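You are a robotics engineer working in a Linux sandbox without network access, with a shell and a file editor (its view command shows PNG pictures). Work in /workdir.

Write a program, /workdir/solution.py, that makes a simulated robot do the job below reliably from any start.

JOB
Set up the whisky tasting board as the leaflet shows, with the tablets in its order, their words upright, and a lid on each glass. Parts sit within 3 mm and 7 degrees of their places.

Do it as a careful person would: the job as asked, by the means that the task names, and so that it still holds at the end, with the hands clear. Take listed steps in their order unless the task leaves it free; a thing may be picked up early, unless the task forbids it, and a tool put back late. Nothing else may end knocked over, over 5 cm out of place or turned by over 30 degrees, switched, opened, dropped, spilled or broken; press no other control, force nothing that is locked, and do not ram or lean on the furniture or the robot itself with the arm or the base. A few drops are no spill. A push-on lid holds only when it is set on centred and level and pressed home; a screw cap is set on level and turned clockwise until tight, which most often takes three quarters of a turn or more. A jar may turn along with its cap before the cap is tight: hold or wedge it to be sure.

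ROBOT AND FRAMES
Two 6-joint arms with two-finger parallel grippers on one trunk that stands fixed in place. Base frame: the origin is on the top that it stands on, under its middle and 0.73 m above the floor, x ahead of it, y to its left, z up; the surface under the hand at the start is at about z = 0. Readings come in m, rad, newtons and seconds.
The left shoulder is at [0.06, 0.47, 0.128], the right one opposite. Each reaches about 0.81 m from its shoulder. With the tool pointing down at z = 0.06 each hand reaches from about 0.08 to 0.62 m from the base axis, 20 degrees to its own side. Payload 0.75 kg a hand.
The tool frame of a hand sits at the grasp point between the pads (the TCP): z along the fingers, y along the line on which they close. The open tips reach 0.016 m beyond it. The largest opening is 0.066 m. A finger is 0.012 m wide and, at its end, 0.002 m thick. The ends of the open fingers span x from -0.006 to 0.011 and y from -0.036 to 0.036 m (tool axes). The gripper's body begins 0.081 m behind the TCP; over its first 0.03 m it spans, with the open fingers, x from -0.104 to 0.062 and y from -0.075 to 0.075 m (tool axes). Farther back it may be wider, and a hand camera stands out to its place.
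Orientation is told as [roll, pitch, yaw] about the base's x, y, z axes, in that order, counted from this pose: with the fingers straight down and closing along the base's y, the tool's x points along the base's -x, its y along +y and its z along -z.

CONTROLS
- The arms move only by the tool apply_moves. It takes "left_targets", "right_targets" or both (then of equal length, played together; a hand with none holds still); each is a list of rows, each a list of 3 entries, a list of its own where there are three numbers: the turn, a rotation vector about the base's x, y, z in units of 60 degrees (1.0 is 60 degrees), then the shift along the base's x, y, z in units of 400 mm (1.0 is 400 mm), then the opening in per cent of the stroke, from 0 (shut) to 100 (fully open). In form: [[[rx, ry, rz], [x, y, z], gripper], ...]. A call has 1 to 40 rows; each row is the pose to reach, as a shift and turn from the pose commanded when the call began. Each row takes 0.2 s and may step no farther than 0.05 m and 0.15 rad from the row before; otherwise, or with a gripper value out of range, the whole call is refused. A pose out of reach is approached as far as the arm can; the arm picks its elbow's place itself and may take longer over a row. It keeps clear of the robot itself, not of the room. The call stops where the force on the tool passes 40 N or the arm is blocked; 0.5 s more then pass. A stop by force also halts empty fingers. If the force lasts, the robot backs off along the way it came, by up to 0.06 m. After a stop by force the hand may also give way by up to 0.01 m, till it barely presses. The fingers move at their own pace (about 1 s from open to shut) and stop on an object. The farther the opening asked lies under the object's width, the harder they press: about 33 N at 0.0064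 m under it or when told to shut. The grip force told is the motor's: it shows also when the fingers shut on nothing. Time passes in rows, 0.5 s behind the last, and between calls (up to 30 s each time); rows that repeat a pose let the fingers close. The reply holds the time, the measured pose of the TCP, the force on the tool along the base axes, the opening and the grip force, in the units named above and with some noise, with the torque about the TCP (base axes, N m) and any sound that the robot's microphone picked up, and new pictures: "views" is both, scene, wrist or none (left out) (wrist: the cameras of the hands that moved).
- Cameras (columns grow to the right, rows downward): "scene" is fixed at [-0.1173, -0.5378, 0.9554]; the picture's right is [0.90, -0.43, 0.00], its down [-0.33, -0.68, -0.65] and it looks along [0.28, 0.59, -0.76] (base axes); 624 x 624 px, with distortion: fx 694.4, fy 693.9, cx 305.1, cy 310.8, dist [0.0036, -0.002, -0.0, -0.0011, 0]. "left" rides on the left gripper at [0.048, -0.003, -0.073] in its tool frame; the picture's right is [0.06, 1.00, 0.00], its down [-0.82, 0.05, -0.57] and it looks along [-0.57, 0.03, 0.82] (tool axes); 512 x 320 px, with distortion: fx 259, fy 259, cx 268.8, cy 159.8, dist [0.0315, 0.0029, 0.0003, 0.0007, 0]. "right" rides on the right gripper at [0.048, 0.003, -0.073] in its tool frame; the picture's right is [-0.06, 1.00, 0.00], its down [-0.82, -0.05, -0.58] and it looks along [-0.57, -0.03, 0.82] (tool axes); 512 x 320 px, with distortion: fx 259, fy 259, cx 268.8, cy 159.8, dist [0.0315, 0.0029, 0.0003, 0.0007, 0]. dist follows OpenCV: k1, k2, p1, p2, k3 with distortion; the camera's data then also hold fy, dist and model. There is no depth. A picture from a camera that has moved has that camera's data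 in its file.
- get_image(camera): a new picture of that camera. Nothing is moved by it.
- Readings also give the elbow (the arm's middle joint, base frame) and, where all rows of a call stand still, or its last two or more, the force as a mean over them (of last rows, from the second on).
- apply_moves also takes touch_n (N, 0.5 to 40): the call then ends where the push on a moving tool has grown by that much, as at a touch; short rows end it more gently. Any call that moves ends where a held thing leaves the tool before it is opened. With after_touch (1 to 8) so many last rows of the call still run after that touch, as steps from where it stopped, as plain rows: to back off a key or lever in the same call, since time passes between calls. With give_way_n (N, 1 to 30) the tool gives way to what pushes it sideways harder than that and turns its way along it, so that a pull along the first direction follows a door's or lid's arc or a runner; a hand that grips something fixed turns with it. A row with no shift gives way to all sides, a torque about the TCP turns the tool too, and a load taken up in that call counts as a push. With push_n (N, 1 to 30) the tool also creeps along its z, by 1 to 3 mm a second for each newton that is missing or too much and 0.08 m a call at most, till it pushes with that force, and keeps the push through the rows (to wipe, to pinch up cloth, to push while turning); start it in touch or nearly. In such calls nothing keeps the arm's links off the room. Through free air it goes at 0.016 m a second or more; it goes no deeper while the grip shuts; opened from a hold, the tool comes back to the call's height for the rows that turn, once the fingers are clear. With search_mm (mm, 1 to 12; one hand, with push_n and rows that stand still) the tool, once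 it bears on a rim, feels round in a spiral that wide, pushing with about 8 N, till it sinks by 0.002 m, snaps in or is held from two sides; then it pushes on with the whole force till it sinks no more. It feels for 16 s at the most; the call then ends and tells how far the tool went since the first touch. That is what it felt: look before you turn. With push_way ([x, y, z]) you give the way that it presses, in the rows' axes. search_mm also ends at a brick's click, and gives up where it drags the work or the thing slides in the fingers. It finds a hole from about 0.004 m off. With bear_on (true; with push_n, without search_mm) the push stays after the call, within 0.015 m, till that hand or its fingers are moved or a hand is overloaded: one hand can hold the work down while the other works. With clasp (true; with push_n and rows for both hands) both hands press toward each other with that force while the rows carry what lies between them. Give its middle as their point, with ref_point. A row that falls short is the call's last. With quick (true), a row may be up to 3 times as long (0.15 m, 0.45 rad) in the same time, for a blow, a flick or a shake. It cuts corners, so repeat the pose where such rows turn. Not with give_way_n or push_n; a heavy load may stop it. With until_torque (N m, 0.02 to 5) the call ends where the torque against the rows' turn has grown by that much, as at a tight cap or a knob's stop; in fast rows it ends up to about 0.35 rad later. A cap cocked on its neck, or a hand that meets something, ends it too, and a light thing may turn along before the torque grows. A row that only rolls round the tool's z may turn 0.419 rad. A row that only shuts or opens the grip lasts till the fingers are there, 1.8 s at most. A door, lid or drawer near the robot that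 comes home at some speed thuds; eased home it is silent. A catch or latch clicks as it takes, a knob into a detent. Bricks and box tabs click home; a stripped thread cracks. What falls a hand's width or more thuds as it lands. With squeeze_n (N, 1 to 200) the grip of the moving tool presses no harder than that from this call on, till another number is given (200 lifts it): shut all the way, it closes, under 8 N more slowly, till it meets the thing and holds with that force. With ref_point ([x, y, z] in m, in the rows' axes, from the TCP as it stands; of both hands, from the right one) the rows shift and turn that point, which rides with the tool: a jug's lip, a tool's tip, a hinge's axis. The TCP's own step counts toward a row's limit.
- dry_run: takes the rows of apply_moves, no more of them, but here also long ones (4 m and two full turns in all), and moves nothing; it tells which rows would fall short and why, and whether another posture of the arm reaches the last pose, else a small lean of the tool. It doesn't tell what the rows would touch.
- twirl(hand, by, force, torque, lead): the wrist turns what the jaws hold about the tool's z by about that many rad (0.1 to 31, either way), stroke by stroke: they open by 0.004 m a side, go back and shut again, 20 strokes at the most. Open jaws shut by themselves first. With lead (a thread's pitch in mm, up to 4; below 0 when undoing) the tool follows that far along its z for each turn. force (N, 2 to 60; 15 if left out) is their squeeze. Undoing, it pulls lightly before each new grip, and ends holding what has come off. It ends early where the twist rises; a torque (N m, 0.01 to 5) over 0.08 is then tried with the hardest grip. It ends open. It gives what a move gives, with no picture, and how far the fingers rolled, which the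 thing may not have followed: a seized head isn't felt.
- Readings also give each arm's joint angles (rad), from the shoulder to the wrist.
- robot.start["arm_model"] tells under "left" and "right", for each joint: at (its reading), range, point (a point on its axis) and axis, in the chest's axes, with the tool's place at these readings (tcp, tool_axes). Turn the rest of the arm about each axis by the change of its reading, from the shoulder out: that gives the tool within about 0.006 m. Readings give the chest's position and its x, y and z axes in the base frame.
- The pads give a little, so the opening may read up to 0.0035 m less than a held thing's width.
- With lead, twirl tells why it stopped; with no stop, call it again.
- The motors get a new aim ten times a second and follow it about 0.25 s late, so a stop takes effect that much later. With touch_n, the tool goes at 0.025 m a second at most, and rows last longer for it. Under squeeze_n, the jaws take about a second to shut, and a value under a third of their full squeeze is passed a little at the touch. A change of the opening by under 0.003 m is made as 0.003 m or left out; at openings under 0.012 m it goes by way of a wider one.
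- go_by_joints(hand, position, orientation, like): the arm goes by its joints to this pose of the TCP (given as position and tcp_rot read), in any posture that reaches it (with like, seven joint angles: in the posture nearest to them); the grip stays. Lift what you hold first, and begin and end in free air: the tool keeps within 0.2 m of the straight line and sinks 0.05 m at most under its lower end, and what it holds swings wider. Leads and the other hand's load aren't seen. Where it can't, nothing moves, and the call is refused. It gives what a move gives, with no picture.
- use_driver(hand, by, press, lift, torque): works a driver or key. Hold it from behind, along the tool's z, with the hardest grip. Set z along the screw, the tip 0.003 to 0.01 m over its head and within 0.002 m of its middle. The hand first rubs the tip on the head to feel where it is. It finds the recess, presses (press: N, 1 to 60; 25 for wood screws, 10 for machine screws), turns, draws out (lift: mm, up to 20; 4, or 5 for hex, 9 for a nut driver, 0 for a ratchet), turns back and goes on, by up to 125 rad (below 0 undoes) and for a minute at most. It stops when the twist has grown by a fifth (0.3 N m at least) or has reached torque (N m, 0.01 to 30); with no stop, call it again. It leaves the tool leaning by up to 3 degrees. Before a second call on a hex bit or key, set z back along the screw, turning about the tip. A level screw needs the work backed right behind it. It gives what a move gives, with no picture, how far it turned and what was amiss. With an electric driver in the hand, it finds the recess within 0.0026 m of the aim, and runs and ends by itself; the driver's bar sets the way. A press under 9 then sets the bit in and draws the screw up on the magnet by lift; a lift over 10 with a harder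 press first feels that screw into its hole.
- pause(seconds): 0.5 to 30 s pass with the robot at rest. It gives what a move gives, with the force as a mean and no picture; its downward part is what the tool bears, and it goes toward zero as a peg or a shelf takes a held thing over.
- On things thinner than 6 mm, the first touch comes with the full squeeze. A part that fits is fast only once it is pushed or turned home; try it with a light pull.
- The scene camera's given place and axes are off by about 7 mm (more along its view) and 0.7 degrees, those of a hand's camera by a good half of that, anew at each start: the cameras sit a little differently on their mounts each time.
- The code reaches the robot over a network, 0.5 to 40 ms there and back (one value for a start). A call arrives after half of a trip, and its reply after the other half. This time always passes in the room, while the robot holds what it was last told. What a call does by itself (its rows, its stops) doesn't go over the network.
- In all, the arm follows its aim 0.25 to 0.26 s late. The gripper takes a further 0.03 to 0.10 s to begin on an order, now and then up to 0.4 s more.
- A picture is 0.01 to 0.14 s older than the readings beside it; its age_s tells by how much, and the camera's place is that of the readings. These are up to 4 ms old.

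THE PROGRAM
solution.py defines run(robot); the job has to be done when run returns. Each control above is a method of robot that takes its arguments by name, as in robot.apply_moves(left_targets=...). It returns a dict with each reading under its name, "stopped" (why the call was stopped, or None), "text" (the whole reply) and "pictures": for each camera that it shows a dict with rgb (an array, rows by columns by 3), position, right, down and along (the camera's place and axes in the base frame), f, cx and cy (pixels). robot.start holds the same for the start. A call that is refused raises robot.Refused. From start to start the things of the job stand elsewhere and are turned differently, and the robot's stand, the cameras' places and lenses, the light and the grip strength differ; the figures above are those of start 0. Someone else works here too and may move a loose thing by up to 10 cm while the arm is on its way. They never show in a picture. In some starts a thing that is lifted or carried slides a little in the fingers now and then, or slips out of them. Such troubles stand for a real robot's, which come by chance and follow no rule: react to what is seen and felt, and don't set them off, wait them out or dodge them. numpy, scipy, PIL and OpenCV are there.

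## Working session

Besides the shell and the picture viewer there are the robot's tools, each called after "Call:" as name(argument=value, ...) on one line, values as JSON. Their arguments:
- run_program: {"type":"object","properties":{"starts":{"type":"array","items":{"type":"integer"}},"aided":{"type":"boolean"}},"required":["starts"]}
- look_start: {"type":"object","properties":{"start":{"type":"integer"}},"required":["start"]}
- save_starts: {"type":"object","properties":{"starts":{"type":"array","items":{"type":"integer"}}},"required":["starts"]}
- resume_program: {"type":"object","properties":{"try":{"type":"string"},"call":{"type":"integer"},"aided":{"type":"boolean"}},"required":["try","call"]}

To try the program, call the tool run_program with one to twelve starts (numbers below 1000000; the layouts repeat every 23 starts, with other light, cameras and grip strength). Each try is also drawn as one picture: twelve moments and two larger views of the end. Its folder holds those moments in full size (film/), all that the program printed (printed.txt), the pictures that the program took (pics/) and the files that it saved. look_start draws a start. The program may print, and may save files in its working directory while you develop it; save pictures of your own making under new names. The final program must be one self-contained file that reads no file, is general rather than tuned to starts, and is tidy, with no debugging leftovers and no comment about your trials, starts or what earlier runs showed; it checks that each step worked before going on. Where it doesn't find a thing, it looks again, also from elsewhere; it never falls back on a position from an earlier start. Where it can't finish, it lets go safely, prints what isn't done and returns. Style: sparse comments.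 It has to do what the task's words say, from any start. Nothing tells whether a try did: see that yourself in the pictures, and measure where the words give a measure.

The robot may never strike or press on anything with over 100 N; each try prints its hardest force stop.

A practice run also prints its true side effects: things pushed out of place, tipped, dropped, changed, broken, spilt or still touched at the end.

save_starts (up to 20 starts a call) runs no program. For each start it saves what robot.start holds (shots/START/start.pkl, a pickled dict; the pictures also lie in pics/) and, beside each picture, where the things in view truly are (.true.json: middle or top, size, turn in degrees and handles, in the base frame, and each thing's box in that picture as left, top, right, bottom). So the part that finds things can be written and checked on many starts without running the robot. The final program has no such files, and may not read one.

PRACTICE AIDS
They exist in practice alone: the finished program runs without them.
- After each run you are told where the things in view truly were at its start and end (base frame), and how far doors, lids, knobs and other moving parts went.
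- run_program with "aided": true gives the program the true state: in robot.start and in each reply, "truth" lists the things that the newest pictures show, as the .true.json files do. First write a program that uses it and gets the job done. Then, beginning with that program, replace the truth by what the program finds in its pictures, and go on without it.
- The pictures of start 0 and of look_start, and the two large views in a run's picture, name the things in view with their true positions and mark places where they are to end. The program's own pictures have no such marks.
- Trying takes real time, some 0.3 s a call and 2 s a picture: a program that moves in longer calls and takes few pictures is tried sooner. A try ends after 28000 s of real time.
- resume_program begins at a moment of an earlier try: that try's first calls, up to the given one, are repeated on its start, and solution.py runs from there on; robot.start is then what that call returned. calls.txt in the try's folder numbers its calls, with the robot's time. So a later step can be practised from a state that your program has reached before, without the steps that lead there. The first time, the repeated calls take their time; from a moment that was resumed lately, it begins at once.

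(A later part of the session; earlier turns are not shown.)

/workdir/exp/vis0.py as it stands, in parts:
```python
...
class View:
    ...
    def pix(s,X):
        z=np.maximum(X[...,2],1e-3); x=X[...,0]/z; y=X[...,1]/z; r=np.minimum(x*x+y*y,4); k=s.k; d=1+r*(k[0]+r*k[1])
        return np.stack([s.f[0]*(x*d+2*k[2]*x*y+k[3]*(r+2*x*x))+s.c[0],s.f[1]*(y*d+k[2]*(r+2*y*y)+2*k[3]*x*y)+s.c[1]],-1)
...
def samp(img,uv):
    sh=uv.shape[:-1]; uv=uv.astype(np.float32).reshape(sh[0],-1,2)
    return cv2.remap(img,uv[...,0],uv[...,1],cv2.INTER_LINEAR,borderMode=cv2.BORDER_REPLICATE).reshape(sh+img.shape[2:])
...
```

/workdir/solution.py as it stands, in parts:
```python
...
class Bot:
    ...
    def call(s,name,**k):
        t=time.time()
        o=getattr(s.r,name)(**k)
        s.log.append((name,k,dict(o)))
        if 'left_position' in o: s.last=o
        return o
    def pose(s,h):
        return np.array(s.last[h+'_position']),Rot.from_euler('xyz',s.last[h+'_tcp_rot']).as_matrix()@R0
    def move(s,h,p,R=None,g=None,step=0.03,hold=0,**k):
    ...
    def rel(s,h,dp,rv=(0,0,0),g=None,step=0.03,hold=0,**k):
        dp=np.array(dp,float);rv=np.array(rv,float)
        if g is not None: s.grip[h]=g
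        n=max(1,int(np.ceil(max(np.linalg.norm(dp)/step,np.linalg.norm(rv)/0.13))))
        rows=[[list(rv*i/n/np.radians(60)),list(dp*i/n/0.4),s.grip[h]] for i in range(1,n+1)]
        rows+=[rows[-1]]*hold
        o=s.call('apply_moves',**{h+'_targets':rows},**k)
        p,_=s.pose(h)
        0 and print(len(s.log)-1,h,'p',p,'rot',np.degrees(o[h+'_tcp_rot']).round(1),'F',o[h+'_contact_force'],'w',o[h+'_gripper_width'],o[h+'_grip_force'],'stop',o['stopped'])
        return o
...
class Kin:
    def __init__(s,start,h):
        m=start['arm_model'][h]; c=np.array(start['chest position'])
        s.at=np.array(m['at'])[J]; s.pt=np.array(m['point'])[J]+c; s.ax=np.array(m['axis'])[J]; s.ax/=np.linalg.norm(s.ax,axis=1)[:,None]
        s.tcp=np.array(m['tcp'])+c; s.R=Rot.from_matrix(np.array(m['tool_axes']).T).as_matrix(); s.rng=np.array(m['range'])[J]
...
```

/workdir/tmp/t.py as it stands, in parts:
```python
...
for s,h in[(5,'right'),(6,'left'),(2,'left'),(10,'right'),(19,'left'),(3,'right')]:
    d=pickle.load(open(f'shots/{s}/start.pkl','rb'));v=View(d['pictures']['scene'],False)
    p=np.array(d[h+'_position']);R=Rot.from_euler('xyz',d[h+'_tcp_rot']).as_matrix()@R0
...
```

View /workdir/tmp/a.png

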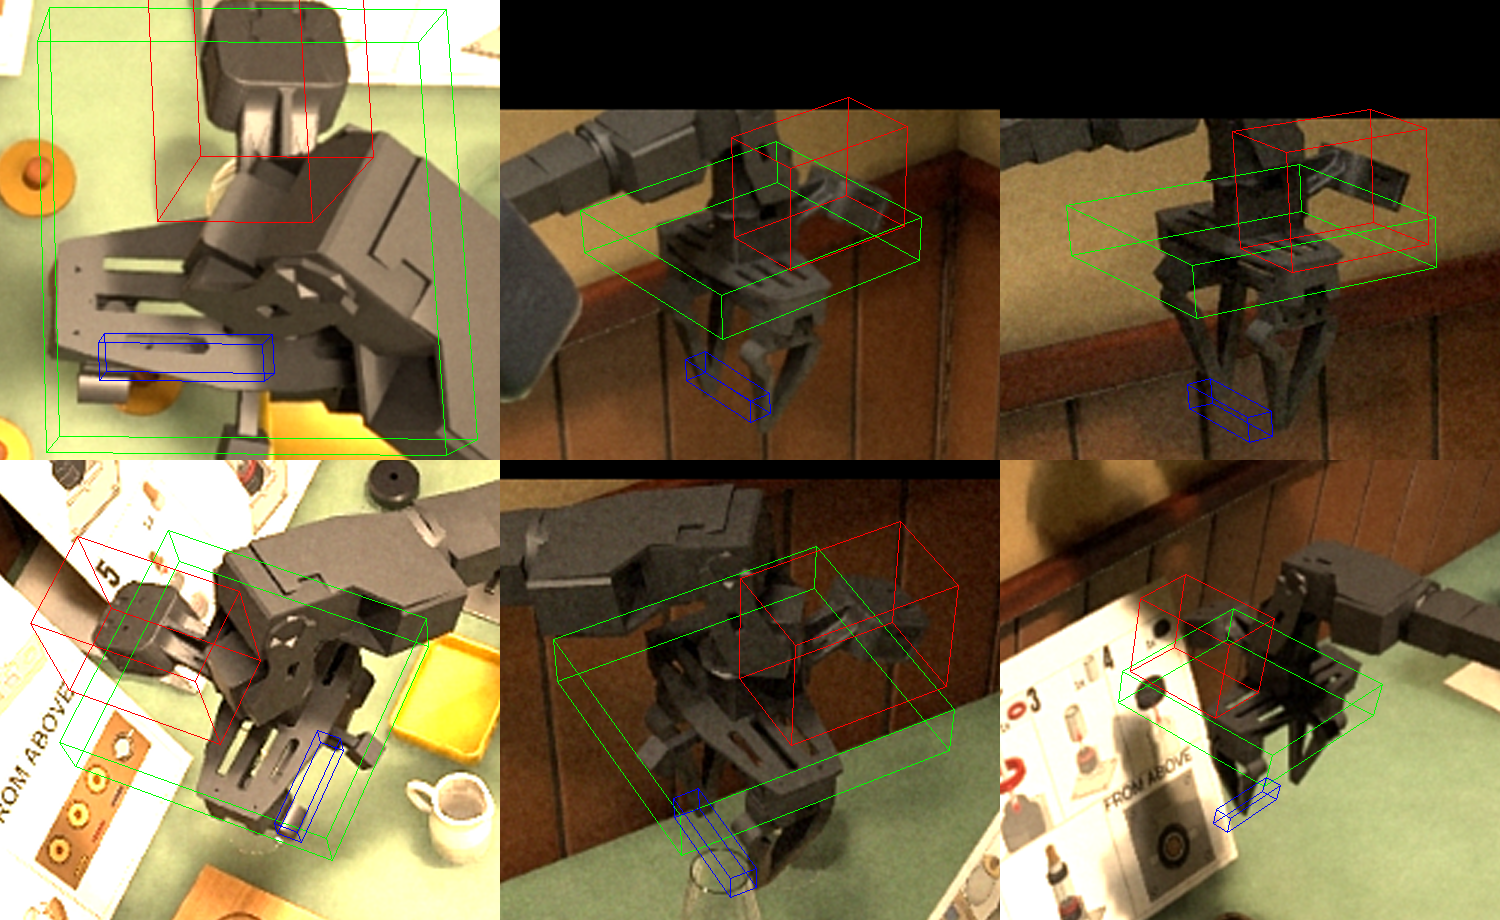

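View /workdir/tmp/b.png

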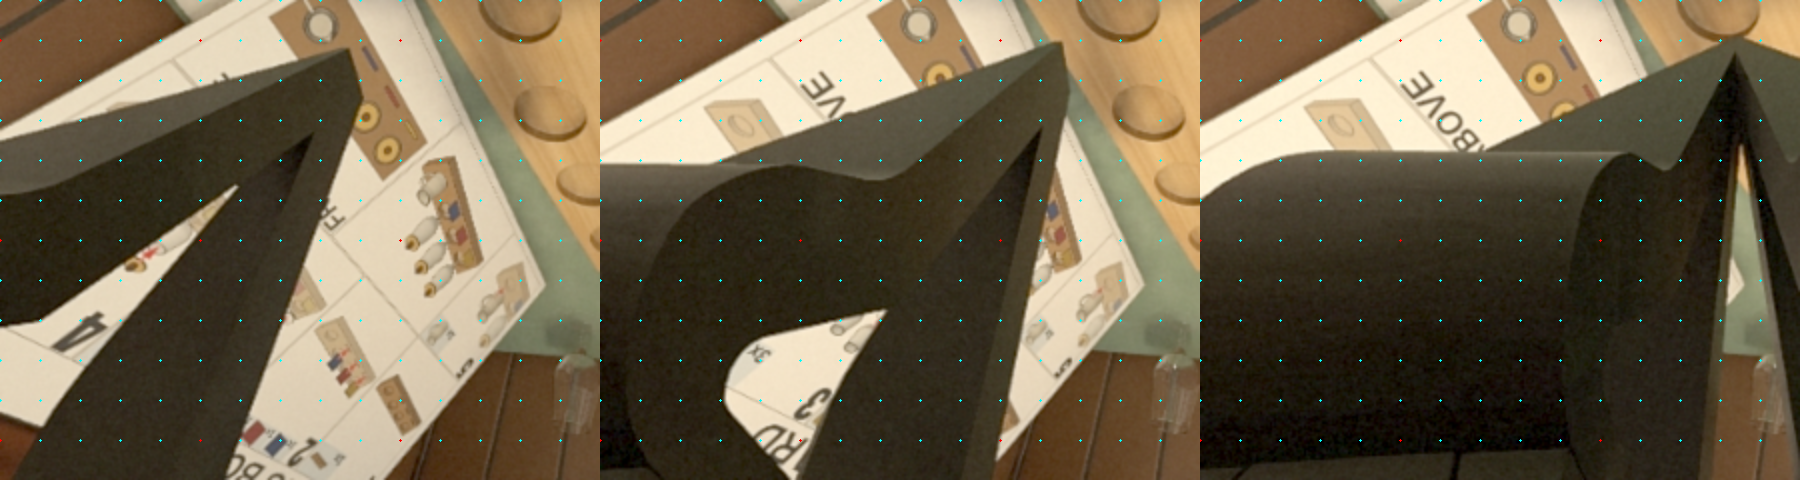

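```bash
cd /workdir; cat > tmp/fing2.py <<'E'
import sys;sys.path.insert(0,'tmp');sys.path.insert(0,'exp')
from cal3 import *
Vs=pickle.load(open('tmp/Vf.pkl','rb'))
def camtool(v): return v.tR.T@(v.p-v.tp),v.tR.T@v.R
def pr(v,X,d=np.zeros(3)):
    c,R=camtool(v);return v.pix((X-c-d)@R)
V=Vs[0,'right'];a,b,c=V[3],V[5],V[7]
print([v.w_ for v in V])
def at(X,v,s=-1): return np.array([X[...,0],s*(X[...,1]+v.w_/2),X[...,2]]).T
def tri(obs,x0): return least_squares(lambda X:np.concatenate([pr(v,at(X,v))-u for v,u in obs]),x0).x
c1=tri([(a,(174,104)),(b,(230.5,101)),(c,(268,99.5))],[0,0,.016]);c2=tri([(a,(181,127.5)),(b,(234.5,125))],[0,0,.016])
def line(c0,obs,z):
    def f(x):
        o=[]
        for v,u in obs:
            p,q=pr(v,at(c0,v)),pr(v,at(c0+(np.r_[x,z]-c0)*.3,v));d=(q-p)/np.linalg.norm(q-p);e=np.array(u)-p;o.append(d[0]*e[1]-d[1]*e[0])
        return o
    return np.r_[least_squares(f,[0.01,0.005]).x,z]
A=line(c1,[(a,(0,151)),(b,(60,161)),(c,(143,155))],-.02);C=line(c2,[(a,(112,320)),(b,(197,320)),(c,(251,320))],-.02)
print(c1*1e3,c2*1e3,A*1e3,C*1e3)
x=np.r_[c1,c2,A[:2],C[:2]];keys=list(Vs);D=np.zeros((8,3))
def model(x):
    c1,c2,A,C=x[:3],x[3:6],np.r_[x[6:8],-.02],np.r_[x[8:10],-.02]
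    P=[];T=[];sg=[]
    for p,q,ts,s in[(A,c1,np.linspace(0.1,.93,14),1),(c1,c2,np.linspace(.2,.8,6),1),(c2,C,np.linspace(.07,1.2,14),1)]:
        for t in ts: P.append(p+(q-p)*t);T.append((q-p)/np.linalg.norm(q-p))
    return np.array(P),np.array(T)
for W in(12,6,3,2):
    obs=[]
    for ki,k in enumerate(keys):
        for v in Vs[k]:
            if v.w_<.02: continue
            P,T=model(x)
            for s in(-1,1):
                u=pr(v,at(P,v,s),D[ki]);t=pr(v,at(P+T*1e-4,v,s),D[ki])-u;t/=np.linalg.norm(t,axis=1)[:,None];n=np.c_[t[:,1],-t[:,0]]*-s
                d=np.arange(-W-1,W+1.1,.5);p=samp(v.img,u[:,None]+n[:,None]*d[None,:,None])[...,1];e=p[:,2:]-p[:,:-2];i=np.clip(e.argmax(1),1,e.shape[1]-2);j=np.arange(len(i))
                r=d[1:-1][i]+.25*(e[j,i-1]-e[j,i+1])/np.minimum(e[j,i-1]-2*e[j,i]+e[j,i+1],-1e-6)
                obs.append((ki,v,s,u+n*np.clip(r,-W,W)[:,None],n,(e[j,i]>8)&(u[:,0]>3)&(u[:,0]<508)&(u[:,1]<316)))
    def res(y):
        P,T=model(y[:10]);D=y[10:].reshape(8,3)
        return np.concatenate([((pr(v,at(P,v,s),D[ki])-u)*n).sum(1)[ok] for ki,v,s,u,n,ok in obs]+[D.sum(0)*1e5])
    y=least_squares(res,np.r_[x,D.ravel()],x_scale=1e-3,loss='cauchy',f_scale=W/6,max_nfev=12).x;x=y[:10];D=y[10:].reshape(8,3)
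    print(W,x*1e3,np.median(abs(res(y))))
for k,d in zip(keys,D): print(k,d*1e3)
for v,uu in[(b,[(10,161),(60,161)]),(c,[(60,156),(143,155)])]:
    cc,R=camtool(v)
    for u in uu:
        r=R@np.r_[(np.array(u)-v.c)/v.f,1];print('cyl ray',(cc+r*.02)*1e3,(cc+r*.03)*1e3)
E
python3 tmp/fing2.py
```

```text
[0.066, 0.066, 0.066, 0.066, 0.0459, 0.026, 0.0059, 0.0, 0.0654]
[ 9.08 -0.9  12.62] [-0.56 -0.72 13.41] [ 16.35  12.52 -20.  ] [-12.18   2.39 -20.  ]
12 [  8.76   0.06  15.09  -1.28  -0.25  14.39  15.4   16.88 -14.06   3.36] 0.3884829849531998
6 [  8.76   0.16  15.46  -1.17  -0.21  14.44  15.41  17.25 -13.98   3.41] 0.38046921693374
3 [  8.75   0.16  15.48  -1.16  -0.21  14.47  15.42  17.27 -13.98   3.41] 0.3597966505700829
2 [  8.71   0.19  15.63  -1.15  -0.21  14.47  15.47  17.09 -14.     3.42] 0.3505750126725972
(0, 'left') [ 0.18 -0.33 -2.34]
(0, 'right') [-0.9  -0.82  2.01]
(1, 'left') [ 0.33 -0.57 -1.72]
(1, 'right') [-0.62  0.05  1.05]
(2, 'left') [ 0.51 -0.14  0.28]
(2, 'right') [-0.15 -0.14  0.71]
(4, 'left') [ 0.33 -0.58 -0.7 ]
(4, 'right') [ 0.32 -0.24  0.71]
cyl ray [ 32.95 -17.47 -57.38] [ 27.83 -27.79 -49.18]
cyl ray [ 32.71 -13.62 -57.38] [ 27.47 -22.01 -49.19]
cyl ray [ 33.03 -13.53 -57.18] [ 27.97 -21.9  -48.86]
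cyl ray [ 32.7   -7.13 -57.15] [ 27.46 -12.3  -48.82]
```

```bash
cd /workdir; mkdir -p src dev; cat > src/a_geom.py <<'E'
"""Sets up the whisky tasting board: tablets, glasses, lids and jug, in the leaflet's order."""
import heapq

import cv2
import numpy as np
from scipy.optimize import least_squares
from scipy.spatial.transform import Rotation

MM = 1e-3
DEG = np.pi / 180
X, Y, Z = np.eye(3)
TOOL_DOWN = np.diag([-1.0, 1.0, -1.0])


class Trouble(Exception):
    """A step did not work out."""


# ---------------------------------------------------------------- geometry

def turn(axis, angle):
    angle = np.asarray(angle, float)
    i, j = (axis + 1) % 3, (axis + 2) % 3
    R = np.zeros(angle.shape + (3, 3))
    R[..., axis, axis] = 1
    R[..., i, i] = R[..., j, j] = np.cos(angle)
    R[..., j, i] = np.sin(angle)
    R[..., i, j] = -np.sin(angle)
    return R


def frame(R=np.eye(3), p=np.zeros(3)):
    R, p = np.asarray(R, float), np.asarray(p, float)
    T = np.zeros(np.broadcast_shapes(R.shape[:-2], p.shape[:-1]) + (4, 4))
    T[..., :3, :3], T[..., :3, 3], T[..., 3, 3] = R, p, 1
    return T


def shift(p):
    return frame(p=p)


def upright(x, y, z=0.0, yaw=0.0):
    return frame(turn(2, yaw), [x, y, z])


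def twist(v):
    """Pose from a rotation vector and a shift."""
    return frame(Rotation.from_rotvec(v[..., :3]).as_matrix(), v[..., 3:])


def untwist(T):
    return np.concatenate([Rotation.from_matrix(T[..., :3, :3]).as_rotvec(), T[..., :3, 3]], -1)


inverse = np.linalg.inv
norm = np.linalg.norm


def carry(T, points):
    return points @ np.swapaxes(T[..., :3, :3], -1, -2) + T[..., None, :3, 3]


def unit(v):
    return v / (norm(v, axis=-1, keepdims=True) + 1e-12)


def wrap(angle):
    return (angle + np.pi) % (2 * np.pi) - np.pi


def yaw_of(T):
    return np.arctan2(T[1, 0], T[0, 0])


def tilt_of(T):
    return np.arccos(np.clip(T[2, 2], -1, 1))


def gap(A, B):
    return norm(A[:2, 3] - B[:2, 3])


def tool_pose(state):
    """A state is x, y, z, yaw, pitch and roll of the tool."""
    s = np.asarray(state, float)
    return frame(turn(2, s[..., 3]) @ turn(1, s[..., 4]) @ turn(0, s[..., 5]) @ TOOL_DOWN, s[..., :3])


def circle(radius, z, count=48):
    a = np.arange(count) * 2 * np.pi / count
    return np.stack([radius * np.cos(a), radius * np.sin(a), np.full(count, float(z))], 1)


def grid(*axes):
    return np.stack(np.meshgrid(*axes, indexing="ij"), -1).reshape(-1, len(axes))


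E
cat > src/b_arm.py <<'E'
# ---------------------------------------------------------------- the arms

KINK = 0.196
WRIST_TO_TOOL = np.array([[0.0, 0, 1], [0, 1, 0], [-1, 0, 0]])
JOINT_LOW = np.array([-170, -95, 30, -150, 12, -165]) * DEG
JOINT_HIGH = np.array([170, 66, 170, 150, 121, 165]) * DEG
FULL_OPENING = 66 * MM
DEAD_BAND = np.array([0.13, 0.9, 0.4, 0.2, 0.25, 0.2]) * DEG
SAG = np.array([0, -0.65, 0, 0, -0.5, 0]) * DEG


class Arm:
    """Kinematics and motion of one arm. Poses are true ones: the readings plus the calibration."""

    def __init__(self, robot, name):
        self.robot, self.name = robot, name
        model = robot.start["arm_model"][name]
        points = np.array(model["point"] + [model["tcp"]])
        self.shoulder = points[1] + robot.start["chest position"]
        self.upper, self.fore, self.hand = (norm(points[a] - points[b]) for a, b in ((1, 3), (3, 5), (5, 7)))
        self.offsets = np.zeros(6)
        self.opening = FULL_OPENING
        self.bias = SAG.copy()
        self.read(robot.start)
        self.command = self.forward(self.joints)
        picture = robot.start["pictures"][name]
        self.given_mount = inverse(self.command) @ camera_pose(picture)
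        self.mount = self.given_mount

    def links(self, q):
        waist = turn(2, q[..., 0])
        elbow = self.shoulder + self.upper * (waist @ turn(1, q[..., 1] + KINK))[..., 2]
        corner = self.shoulder + self.upper * np.cos(KINK) * (waist @ turn(1, q[..., 1]))[..., 2]
        return corner, elbow, waist @ turn(1, q[..., 1] + q[..., 2] - np.pi / 2)

    def forward(self, q):
        _, elbow, fore = self.links(q)
        R = fore @ turn(0, q[..., 3]) @ turn(1, q[..., 4]) @ turn(0, q[..., 5]) @ WRIST_TO_TOOL
        return frame(R, elbow + self.fore * fore[..., 0] + self.hand * R[..., 2])

    def solve(self, T):
        d = T[..., :3, 3] - self.hand * T[..., :3, 2] - self.shoulder
        a, b, c = self.upper, self.fore, norm(d, axis=-1)
        q = np.zeros(d.shape[:-1] + (6,))
        q[..., 0] = np.arctan2(d[..., 1], d[..., 0])
        lift = np.arccos(np.clip((a * a + c * c - b * b) / (2 * a * c), -1, 1))
        q[..., 1] = np.arccos(d[..., 2] / c) - lift - KINK
        q[..., 2] = np.pi + KINK - np.arccos(np.clip((a * a + b * b - c * c) / (2 * a * b), -1, 1))
        R = np.swapaxes(self.links(q)[2], -1, -2) @ T[..., :3, :3] @ WRIST_TO_TOOL.T
        q[..., 3] = np.arctan2(R[..., 1, 0], -R[..., 2, 0])
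        q[..., 4] = np.arccos(np.clip(R[..., 0, 0], -1, 1))
        q[..., 5] = np.arctan2(R[..., 0, 1], R[..., 0, 2])
        return q

    def slack(self, q):
        """How far true joint angles are from their nearest limit."""
        q = q - self.offsets
        return np.minimum(q - JOINT_LOW, JOINT_HIGH - q).min(-1)

    def read(self, reply):
        roll, pitch, yaw = reply[self.name + "_tcp_rot"]
        self.joints = self.solve(tool_pose([*reply[self.name + "_position"], yaw, pitch, roll]))
        self.width = reply[self.name + "_gripper_width"]
        self.force = np.array(reply[self.name + "_contact_force"])

    @property
    def pose(self):
        return self.forward(self.joints + self.offsets)

    def state_of(self, T):
        R = T[..., :3, :3] @ TOOL_DOWN
        q = self.solve(T)
        yaw = np.arctan2(R[..., 1, 0], R[..., 0, 0])
        natural = q[..., 0] - q[..., 5]
        angles = [natural + wrap(yaw - natural), -np.arcsin(R[..., 2, 0]), np.arctan2(R[..., 2, 1], R[..., 2, 2])]
        return np.concatenate([T[..., :3, 3], np.stack(angles, -1)], -1)

    def send(self, commands, **options):
        """Plays commanded poses as rows; returns why the call was stopped, if it was."""
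        steps, last = [], self.command
        for T in commands:
            rotation, move = Rotation.from_matrix(T[:3, :3] @ last[:3, :3].T).as_rotvec(), T[:3, 3] - last[:3, 3]
            count = int(max(norm(rotation) / 0.14, norm(move) / 0.045)) + 1
            for k in np.arange(1, count + 1) / count:
                steps.append(frame(Rotation.from_rotvec(rotation * k).as_matrix() @ last[:3, :3], last[:3, 3] + move * k))
            last = T
        for first in range(0, len(steps), 40):
            part = np.array(steps[first:first + 40])
            turns = Rotation.from_matrix(part[:, :3, :3] @ self.command[:3, :3].T).as_rotvec() / (60 * DEG)
            shifts = (part[:, :3, 3] - self.command[:3, 3]) / 0.4
            grip = float(np.clip(100 * self.opening / FULL_OPENING, 0, 100))
            rows = [[r.round(7).tolist(), s.round(7).tolist(), grip] for r, s in zip(turns, shifts)]
            reply = self.robot.apply_moves(**{self.name + "_targets": rows}, **options)
            self.read(reply)
            if reply["stopped"]:
                note("STOPPED", self.name, reply["stopped"])
                self.command = self.forward(self.joints)
                self.bias = SAG.copy()
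                return reply["stopped"]
            self.command = part[-1]
        return None


def camera_pose(picture):
    axes = np.array([picture["right"], picture["down"], picture["along"]]).T
    return frame(Rotation.from_matrix(axes).as_matrix(), picture["position"])


E
cat > dev/wrap.py <<'E'


# ---- development wrapper
import pickle as _pickle, traceback as _tb
_notes=[]
class _Rec:
    def __init__(s,r): s._r=r; s.start=r.start; s.Refused=r.Refused; s.log=[('start',{},dict(r.start))]
    def __getattr__(s,n):
        f=getattr(s._r,n)
        def g(**k):
            try: o=f(**k)
            except s.Refused as e:
                s.log.append((n,k,{'refused':str(e)})); raise
            s.log.append((n,k,dict(o)))
            if 'truth' in o: s.truth=o['truth']
            return o
        return g
_rec=None
def note(*a):
    with np.printoptions(precision=2,suppress=True,linewidth=200):
        _notes.append('%d '%(len(_rec.log)-1 if _rec else 0)+' '.join('%.2f'%x if isinstance(x,float) else str(x) for x in a))
_run=run
def run(robot):
    global _rec
    _rec=_Rec(robot)
    try: _run(_rec)
    except Exception:
        _notes.append(_tb.format_exc()); raise
    finally:
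        open('notes.txt','w').write('\n'.join(_notes)+'\n')
        for n,k,o in _rec.log:
            o.pop('text',None)
            if 'pictures' in o: o['pictures']={c:{a:(cv2.imencode('.png',b)[1] if a=='rgb' else b) for a,b in p.items()} for c,p in o['pictures'].items()}
        _pickle.dump(_rec.log,open('log.pkl','wb'))
E
cat > exp/servo.py <<'E'
def run(robot):
    import pickle
    a=Arm(robot,'left');rng=np.random.default_rng(0);rec=[]
    p=robot.start['left_position'];o=robot.go_by_joints(hand='left',position=[0.33,0.28,0.25],orientation=[0,0,0]);a.read(o);a.command=tool_pose([0.33,0.28,0.25,0,0,0])
    for trial in range(8):
        s=np.array([rng.uniform(.3,.4),rng.uniform(.05,.28),0.08,rng.uniform(-100,0)*DEG,0,0]);tip=np.array([0,0,0.05,1])
        for mode in range(3):
            hi=s+[rng.uniform(-.03,.03),rng.uniform(-.03,.03),0.07,0,0,0]
            a.send([tool_pose(x) for x in np.linspace(a.state_of(a.command),hi,10)[1:]])
            a.send([tool_pose(x) for x in np.linspace(hi,s+[0,0,.035,0,0,0],5)[1:]]);a.bias=SAG.copy()
            for k in range(12):
                G=tool_pose(s+[0,0,.033-k*.003,0,0,0]);q0=a.joints;qs=a.solve(G)
                if mode==0:
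                    e=(G@tip-a.pose@tip)[:3];C=shift(e*[.7,.7,.8])@a.command
                else:
                    qc=a.solve(a.command);d=qs-q0
                    want=qs+a.bias+DEAD_BAND*np.clip(d/(0.12*DEG),-1,1)
                    C=a.forward(want)
                a.send([C] if mode!=2 else [twist(untwist(inverse(a.command)@C)*t) if 0 else a.command@twist(untwist(inverse(a.command)@C)*t) for t in(.5,.85,1)])
                lag=a.solve(a.command)-a.joints;mv=a.joints-q0
                a.bias+=0.6*(abs(mv)>0.08*DEG)*(lag-np.sign(mv)*DEAD_BAND-a.bias);a.bias=np.clip(a.bias,lag-DEAD_BAND,lag+DEAD_BAND)
                rec.append((trial,mode,k,(a.pose@tip-G@tip)[:3],a.joints-qs,lag,mv))
    pickle.dump(rec,open('rec.pkl','wb'))
E
cat src/a_geom.py src/b_arm.py exp/servo.py dev/wrap.py > solution.py
python3 - <<'E'
import pickle,numpy as np
exec(open('solution.py').read())
L=pickle.load(open('runs/007_start0/log.pkl','rb'))
class R: start=L[0][2]
for h in('left','right'):
    a=Arm(R,h);print(a.upper,a.fore,a.hand)
    for i in(5,20,33,43,46,49):
        a.read(L[i][2]);print(np.degrees(a.joints).round(2),np.degrees(L[i][2][h+'_joint angles']).round(2),np.round(a.links(a.joints)[0],3),np.degrees(a.state_of(a.pose)[3:]).round())
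E
```

```text
0.3058661308481212 0.29998148276185316 0.19971627374853557
[-52.53 -11.69 102.15   4.34  81.25 -11.88] [ 52.6  -11.69   0.   102.22  -4.41  81.19  11.92] [0.023 0.518 0.422] [-41.  -9.   3.]
[ -6.8  -30.03 107.43  -0.2  102.76  -7.42] [  6.82 -30.02   0.   107.49   0.29 102.67   7.39] [-0.089  0.488  0.388] [ 1.  0. -0.]
[ -6.8  -30.03 107.43  -0.2  102.76  -7.42] [  6.82 -30.02   0.   107.49   0.29 102.67   7.39] [-0.089  0.488  0.388] [ 1.  0. -0.]
[-24.84 -34.73 111.76  -9.26  92.77  24.71] [ 24.98 -34.72   0.   111.73   9.22  92.82 -24.69] [-0.095  0.542  0.374] [-50. -13.  -4.]
[-25.08 -34.49 112.21 -14.41  84.55  27.04] [ 25.1  -34.49   0.   112.19  14.38  84.51 -26.99] [-0.094  0.542  0.375] [-52. -22.  -5.]
[-25.14 -34.5  113.18 -17.74  79.03  29.72] [ 25.21 -34.49   0.   113.22  17.7   79.13 -29.68] [-0.094  0.542  0.375] [-54. -28.  -5.]
0.3059090878022423 0.30001898273275973 0.19981586523597167
[ 32.84 -23.63 104.2   -0.56 100.25  32.74] [ 32.77 -23.61   0.   104.22  -0.52 100.21  32.72] [-0.041 -0.535  0.403] [ 0.  0. -1.]
[62.89 11.94 80.63  1.92 71.24 40.85] [62.91 11.97  0.   80.62  1.89 71.28 40.79] [ 0.088 -0.415  0.421] [ 21. -11.  12.]
[ 81.96  -3.98 137.2  -58.67  23.58  81.57] [ 81.99  -3.9    0.   137.22 -58.73  23.61  81.59] [ 0.057 -0.491  0.427] [ 51. -39.  -1.]
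[62.63 22.2  63.57 -0.35 93.4  62.55] [62.62 22.17  0.   63.48 -0.29 93.39 62.51] [ 0.112 -0.369  0.406] [ 0. -1.  1.]
[62.63 22.18 63.61 -0.35 93.39 62.6 ] [62.62 22.17  0.   63.6  -0.29 93.39 62.51] [ 0.112 -0.369  0.406] [ 0. -1.  1.]
[ 61.8   24.01  61.05   1.34  95.84 -27.97] [ 61.82  24.12   0.    61.02   1.32  95.91 -28.02] [ 0.118 -0.362  0.402] [90.  0.  2.]
```

Call:
run_program(starts=[1], aided=true)

```text
start 1: the program ran to its end; ended at 347 s after 337 calls; force stops 0; side effects: none; picture: runs/008_start1/film.png
truly, at the start (base frame, m): tasting board middle [0.368, 0.138, 0.012], turned -80.0 degrees; nosing glass middle [0.301, 0.393, 0.063], turned -37.0 degrees; nosing lid middle [0.231, 0.093, 0.013], turned -97.0 degrees; yellow tablet middle [0.213, 0.27, 0.027], turned -90.0 degrees; nosing glass middle [0.466, 0.427, 0.063], turned -158.0 degrees; nosing lid middle [0.141, 0.133, 0.013], turned 126.0 degrees; red tablet middle [0.213, 0.2, 0.027], turned -90.0 degrees; nosing glass middle [0.412, -0.113, 0.063], turned 133.0 degrees; nosing lid middle [0.171, 0.018, 0.013], turned 20.0 degrees; blue tablet middle [0.213, 0.34, 0.027], turned -90.0 degrees; little jug middle [0.23, -0.088, 0.034], turned 79.0 degrees; perished seal middle [0.408, -0.49, 0.004], turned 90.0 degrees; optic top middle [0.408, -0.41, 0.01], turned 90.0 degrees; sight glass middle [0.408, -0.33, 0.026], turned 90.0 degrees; new seal middle [0.278, -0.49, 0.004], turned 90.0 degrees; optic leaflet middle [0.577, -0.37, 0.133], turned -90.0 degrees
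truly, at the end (base frame, m): tasting board middle [0.368, 0.138, 0.012], turned -80.0 degrees; nosing glass middle [0.301, 0.393, 0.063], turned -37.0 degrees; nosing lid middle [0.231, 0.093, 0.013], turned -97.0 degrees; yellow tablet middle [0.213, 0.27, 0.027], turned -90.0 degrees; nosing glass middle [0.466, 0.427, 0.063], turned -158.0 degrees; nosing lid middle [0.141, 0.133, 0.013], turned 126.0 degrees; red tablet middle [0.213, 0.2, 0.027], turned -90.0 degrees; nosing glass middle [0.412, -0.113, 0.063], turned 133.0 degrees; nosing lid middle [0.171, 0.018, 0.013], turned 20.0 degrees; blue tablet middle [0.213, 0.34, 0.027], turned -90.0 degrees; little jug middle [0.23, -0.088, 0.034], turned 79.0 degrees; perished seal middle [0.408, -0.49, 0.004], turned 90.0 degrees; optic top middle [0.408, -0.41, 0.01], turned 90.0 degrees; tasting board leaflet middle [0.577, 0.16, 0.133], turned -90.0 degrees; sight glass middle [0.408, -0.33, 0.026], turned 90.0 degrees; new seal middle [0.278, -0.49, 0.004], turned 90.0 degrees
```

```bash
cd /workdir; cat > tmp/t.py <<'E'
import pickle,numpy as np,glob
np.set_printoptions(precision=2,suppress=True,linewidth=170)
rec=pickle.load(open(sorted(glob.glob('runs/*/rec.pkl'))[-1],'rb'))
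for m in sorted(set(r[1] for r in rec)):
    E=np.array([r[3] for r in rec if r[1]==m]).reshape(-1,12,3)*1e3;Q=np.degrees([r[4] for r in rec if r[1]==m]).reshape(-1,12,6)
    print(m,'xy rms',np.sqrt((E[...,:2]**2).sum(2).mean(0)),'\n  z',np.sqrt((E[...,2]**2).mean(0)),'\n  q',np.sqrt((Q[:,5:]**2).mean((0,1))))
for r in [r for r in rec if r[0]==2 and r[1]==1]: print(r[3]*1e3,np.degrees(r[5]),np.degrees(r[6]))
E
python3 tmp/t.py
```

```text
0 xy rms [2.26 0.9  1.66 2.41 1.45 0.54 0.61 0.54 0.83 0.67 0.73 0.61] 
  z [4.55 1.41 3.76 4.13 1.83 0.92 1.58 1.68 1.15 1.77 1.22 1.91] 
  q [0.12 0.52 1.07 0.17 1.25 0.21]
1 xy rms [0.8  1.06 1.34 1.3  1.16 1.21 1.17 0.99 0.67 0.89 0.88 1.14] 
  z [6.5  1.34 2.42 3.98 2.69 3.78 3.02 0.78 0.79 1.18 1.02 1.21] 
  q [0.08 0.25 0.17 0.17 0.21 0.21]
2 xy rms [1.29 1.02 1.11 1.19 1.1  1.2  1.03 1.53 1.16 1.27 1.19 0.81] 
  z [7.3  1.34 1.08 1.96 2.37 3.06 2.28 2.36 1.44 1.16 1.39 1.08] 
  q [0.07 0.25 0.22 0.2  0.23 0.22]
[ 1.42 -0.55 -5.2 ] [-0.13 -2.41  0.62 -0.39 -0.51 -0.14] [-0.26 -0.03  0.52  0.06 -1.06 -0.21]
[-1.43 -0.49 -0.9 ] [ 0.03 -2.46  0.53 -0.09 -0.59  0.11] [-0.02 -0.63  0.66 -0.48 -0.31  0.07]
[0.98 0.34 0.7 ] [ 0.06 -0.46  0.4  -0.1  -0.34  0.13] [-0.   -0.09  0.41  0.58 -0.75 -0.13]
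[-1.52  0.3  -6.2 ] [ 0.06 -0.24  0.37 -0.19 -0.34  0.54] [ 0.    1.17  0.27 -0.48 -0.37 -0.02]
[-1.06  1.3  -5.19] [ 0.   -2.4   0.34  0.18 -0.47  0.15] [ 0.06  0.08  0.29  0.14 -0.33  0.53]
[-0.36  0.59 -0.1 ] [-0.04 -2.41  0.36  0.05 -0.61 -0.11] [-0.02 -0.47  0.27  0.06 -0.45 -0.38]
[0.46 0.15 1.1 ] [-0.   -0.34  0.2  -0.15 -0.42  0.16] [-0.02 -0.08  0.48  0.11 -0.85 -0.11]
[-0.7  -0.58  1.4 ] [ 0.05 -0.04  0.09 -0.28 -0.35  0.18] [-0.04  0.15  0.32 -0.26 -0.47  0.34]
[-0.63 -0.6   0.  ] [ 0.05 -0.08  0.23  0.28 -0.48 -0.31] [ 0.05  0.56  0.06 -0.07 -0.29 -0.04]
[ 0.45  1.01 -0.5 ] [ 0.03  0.02 -0.01 -0.02 -0.28  0.12] [-0.03  0.08  0.6   0.52 -0.78 -0.63]
[ 0.71 -0.64 -0.1 ] [ 0.06  0.04 -0.16 -0.38 -0.09  0.16] [ 0.01  0.29  0.1  -0.23 -0.59  0.61]
[ 0.01 -0.64 -0.1 ] [-0.08 -0.1   0.12  0.   -0.3  -0.46] [ 0.14  0.37  0.07 -0.38 -0.13  0.11]
```

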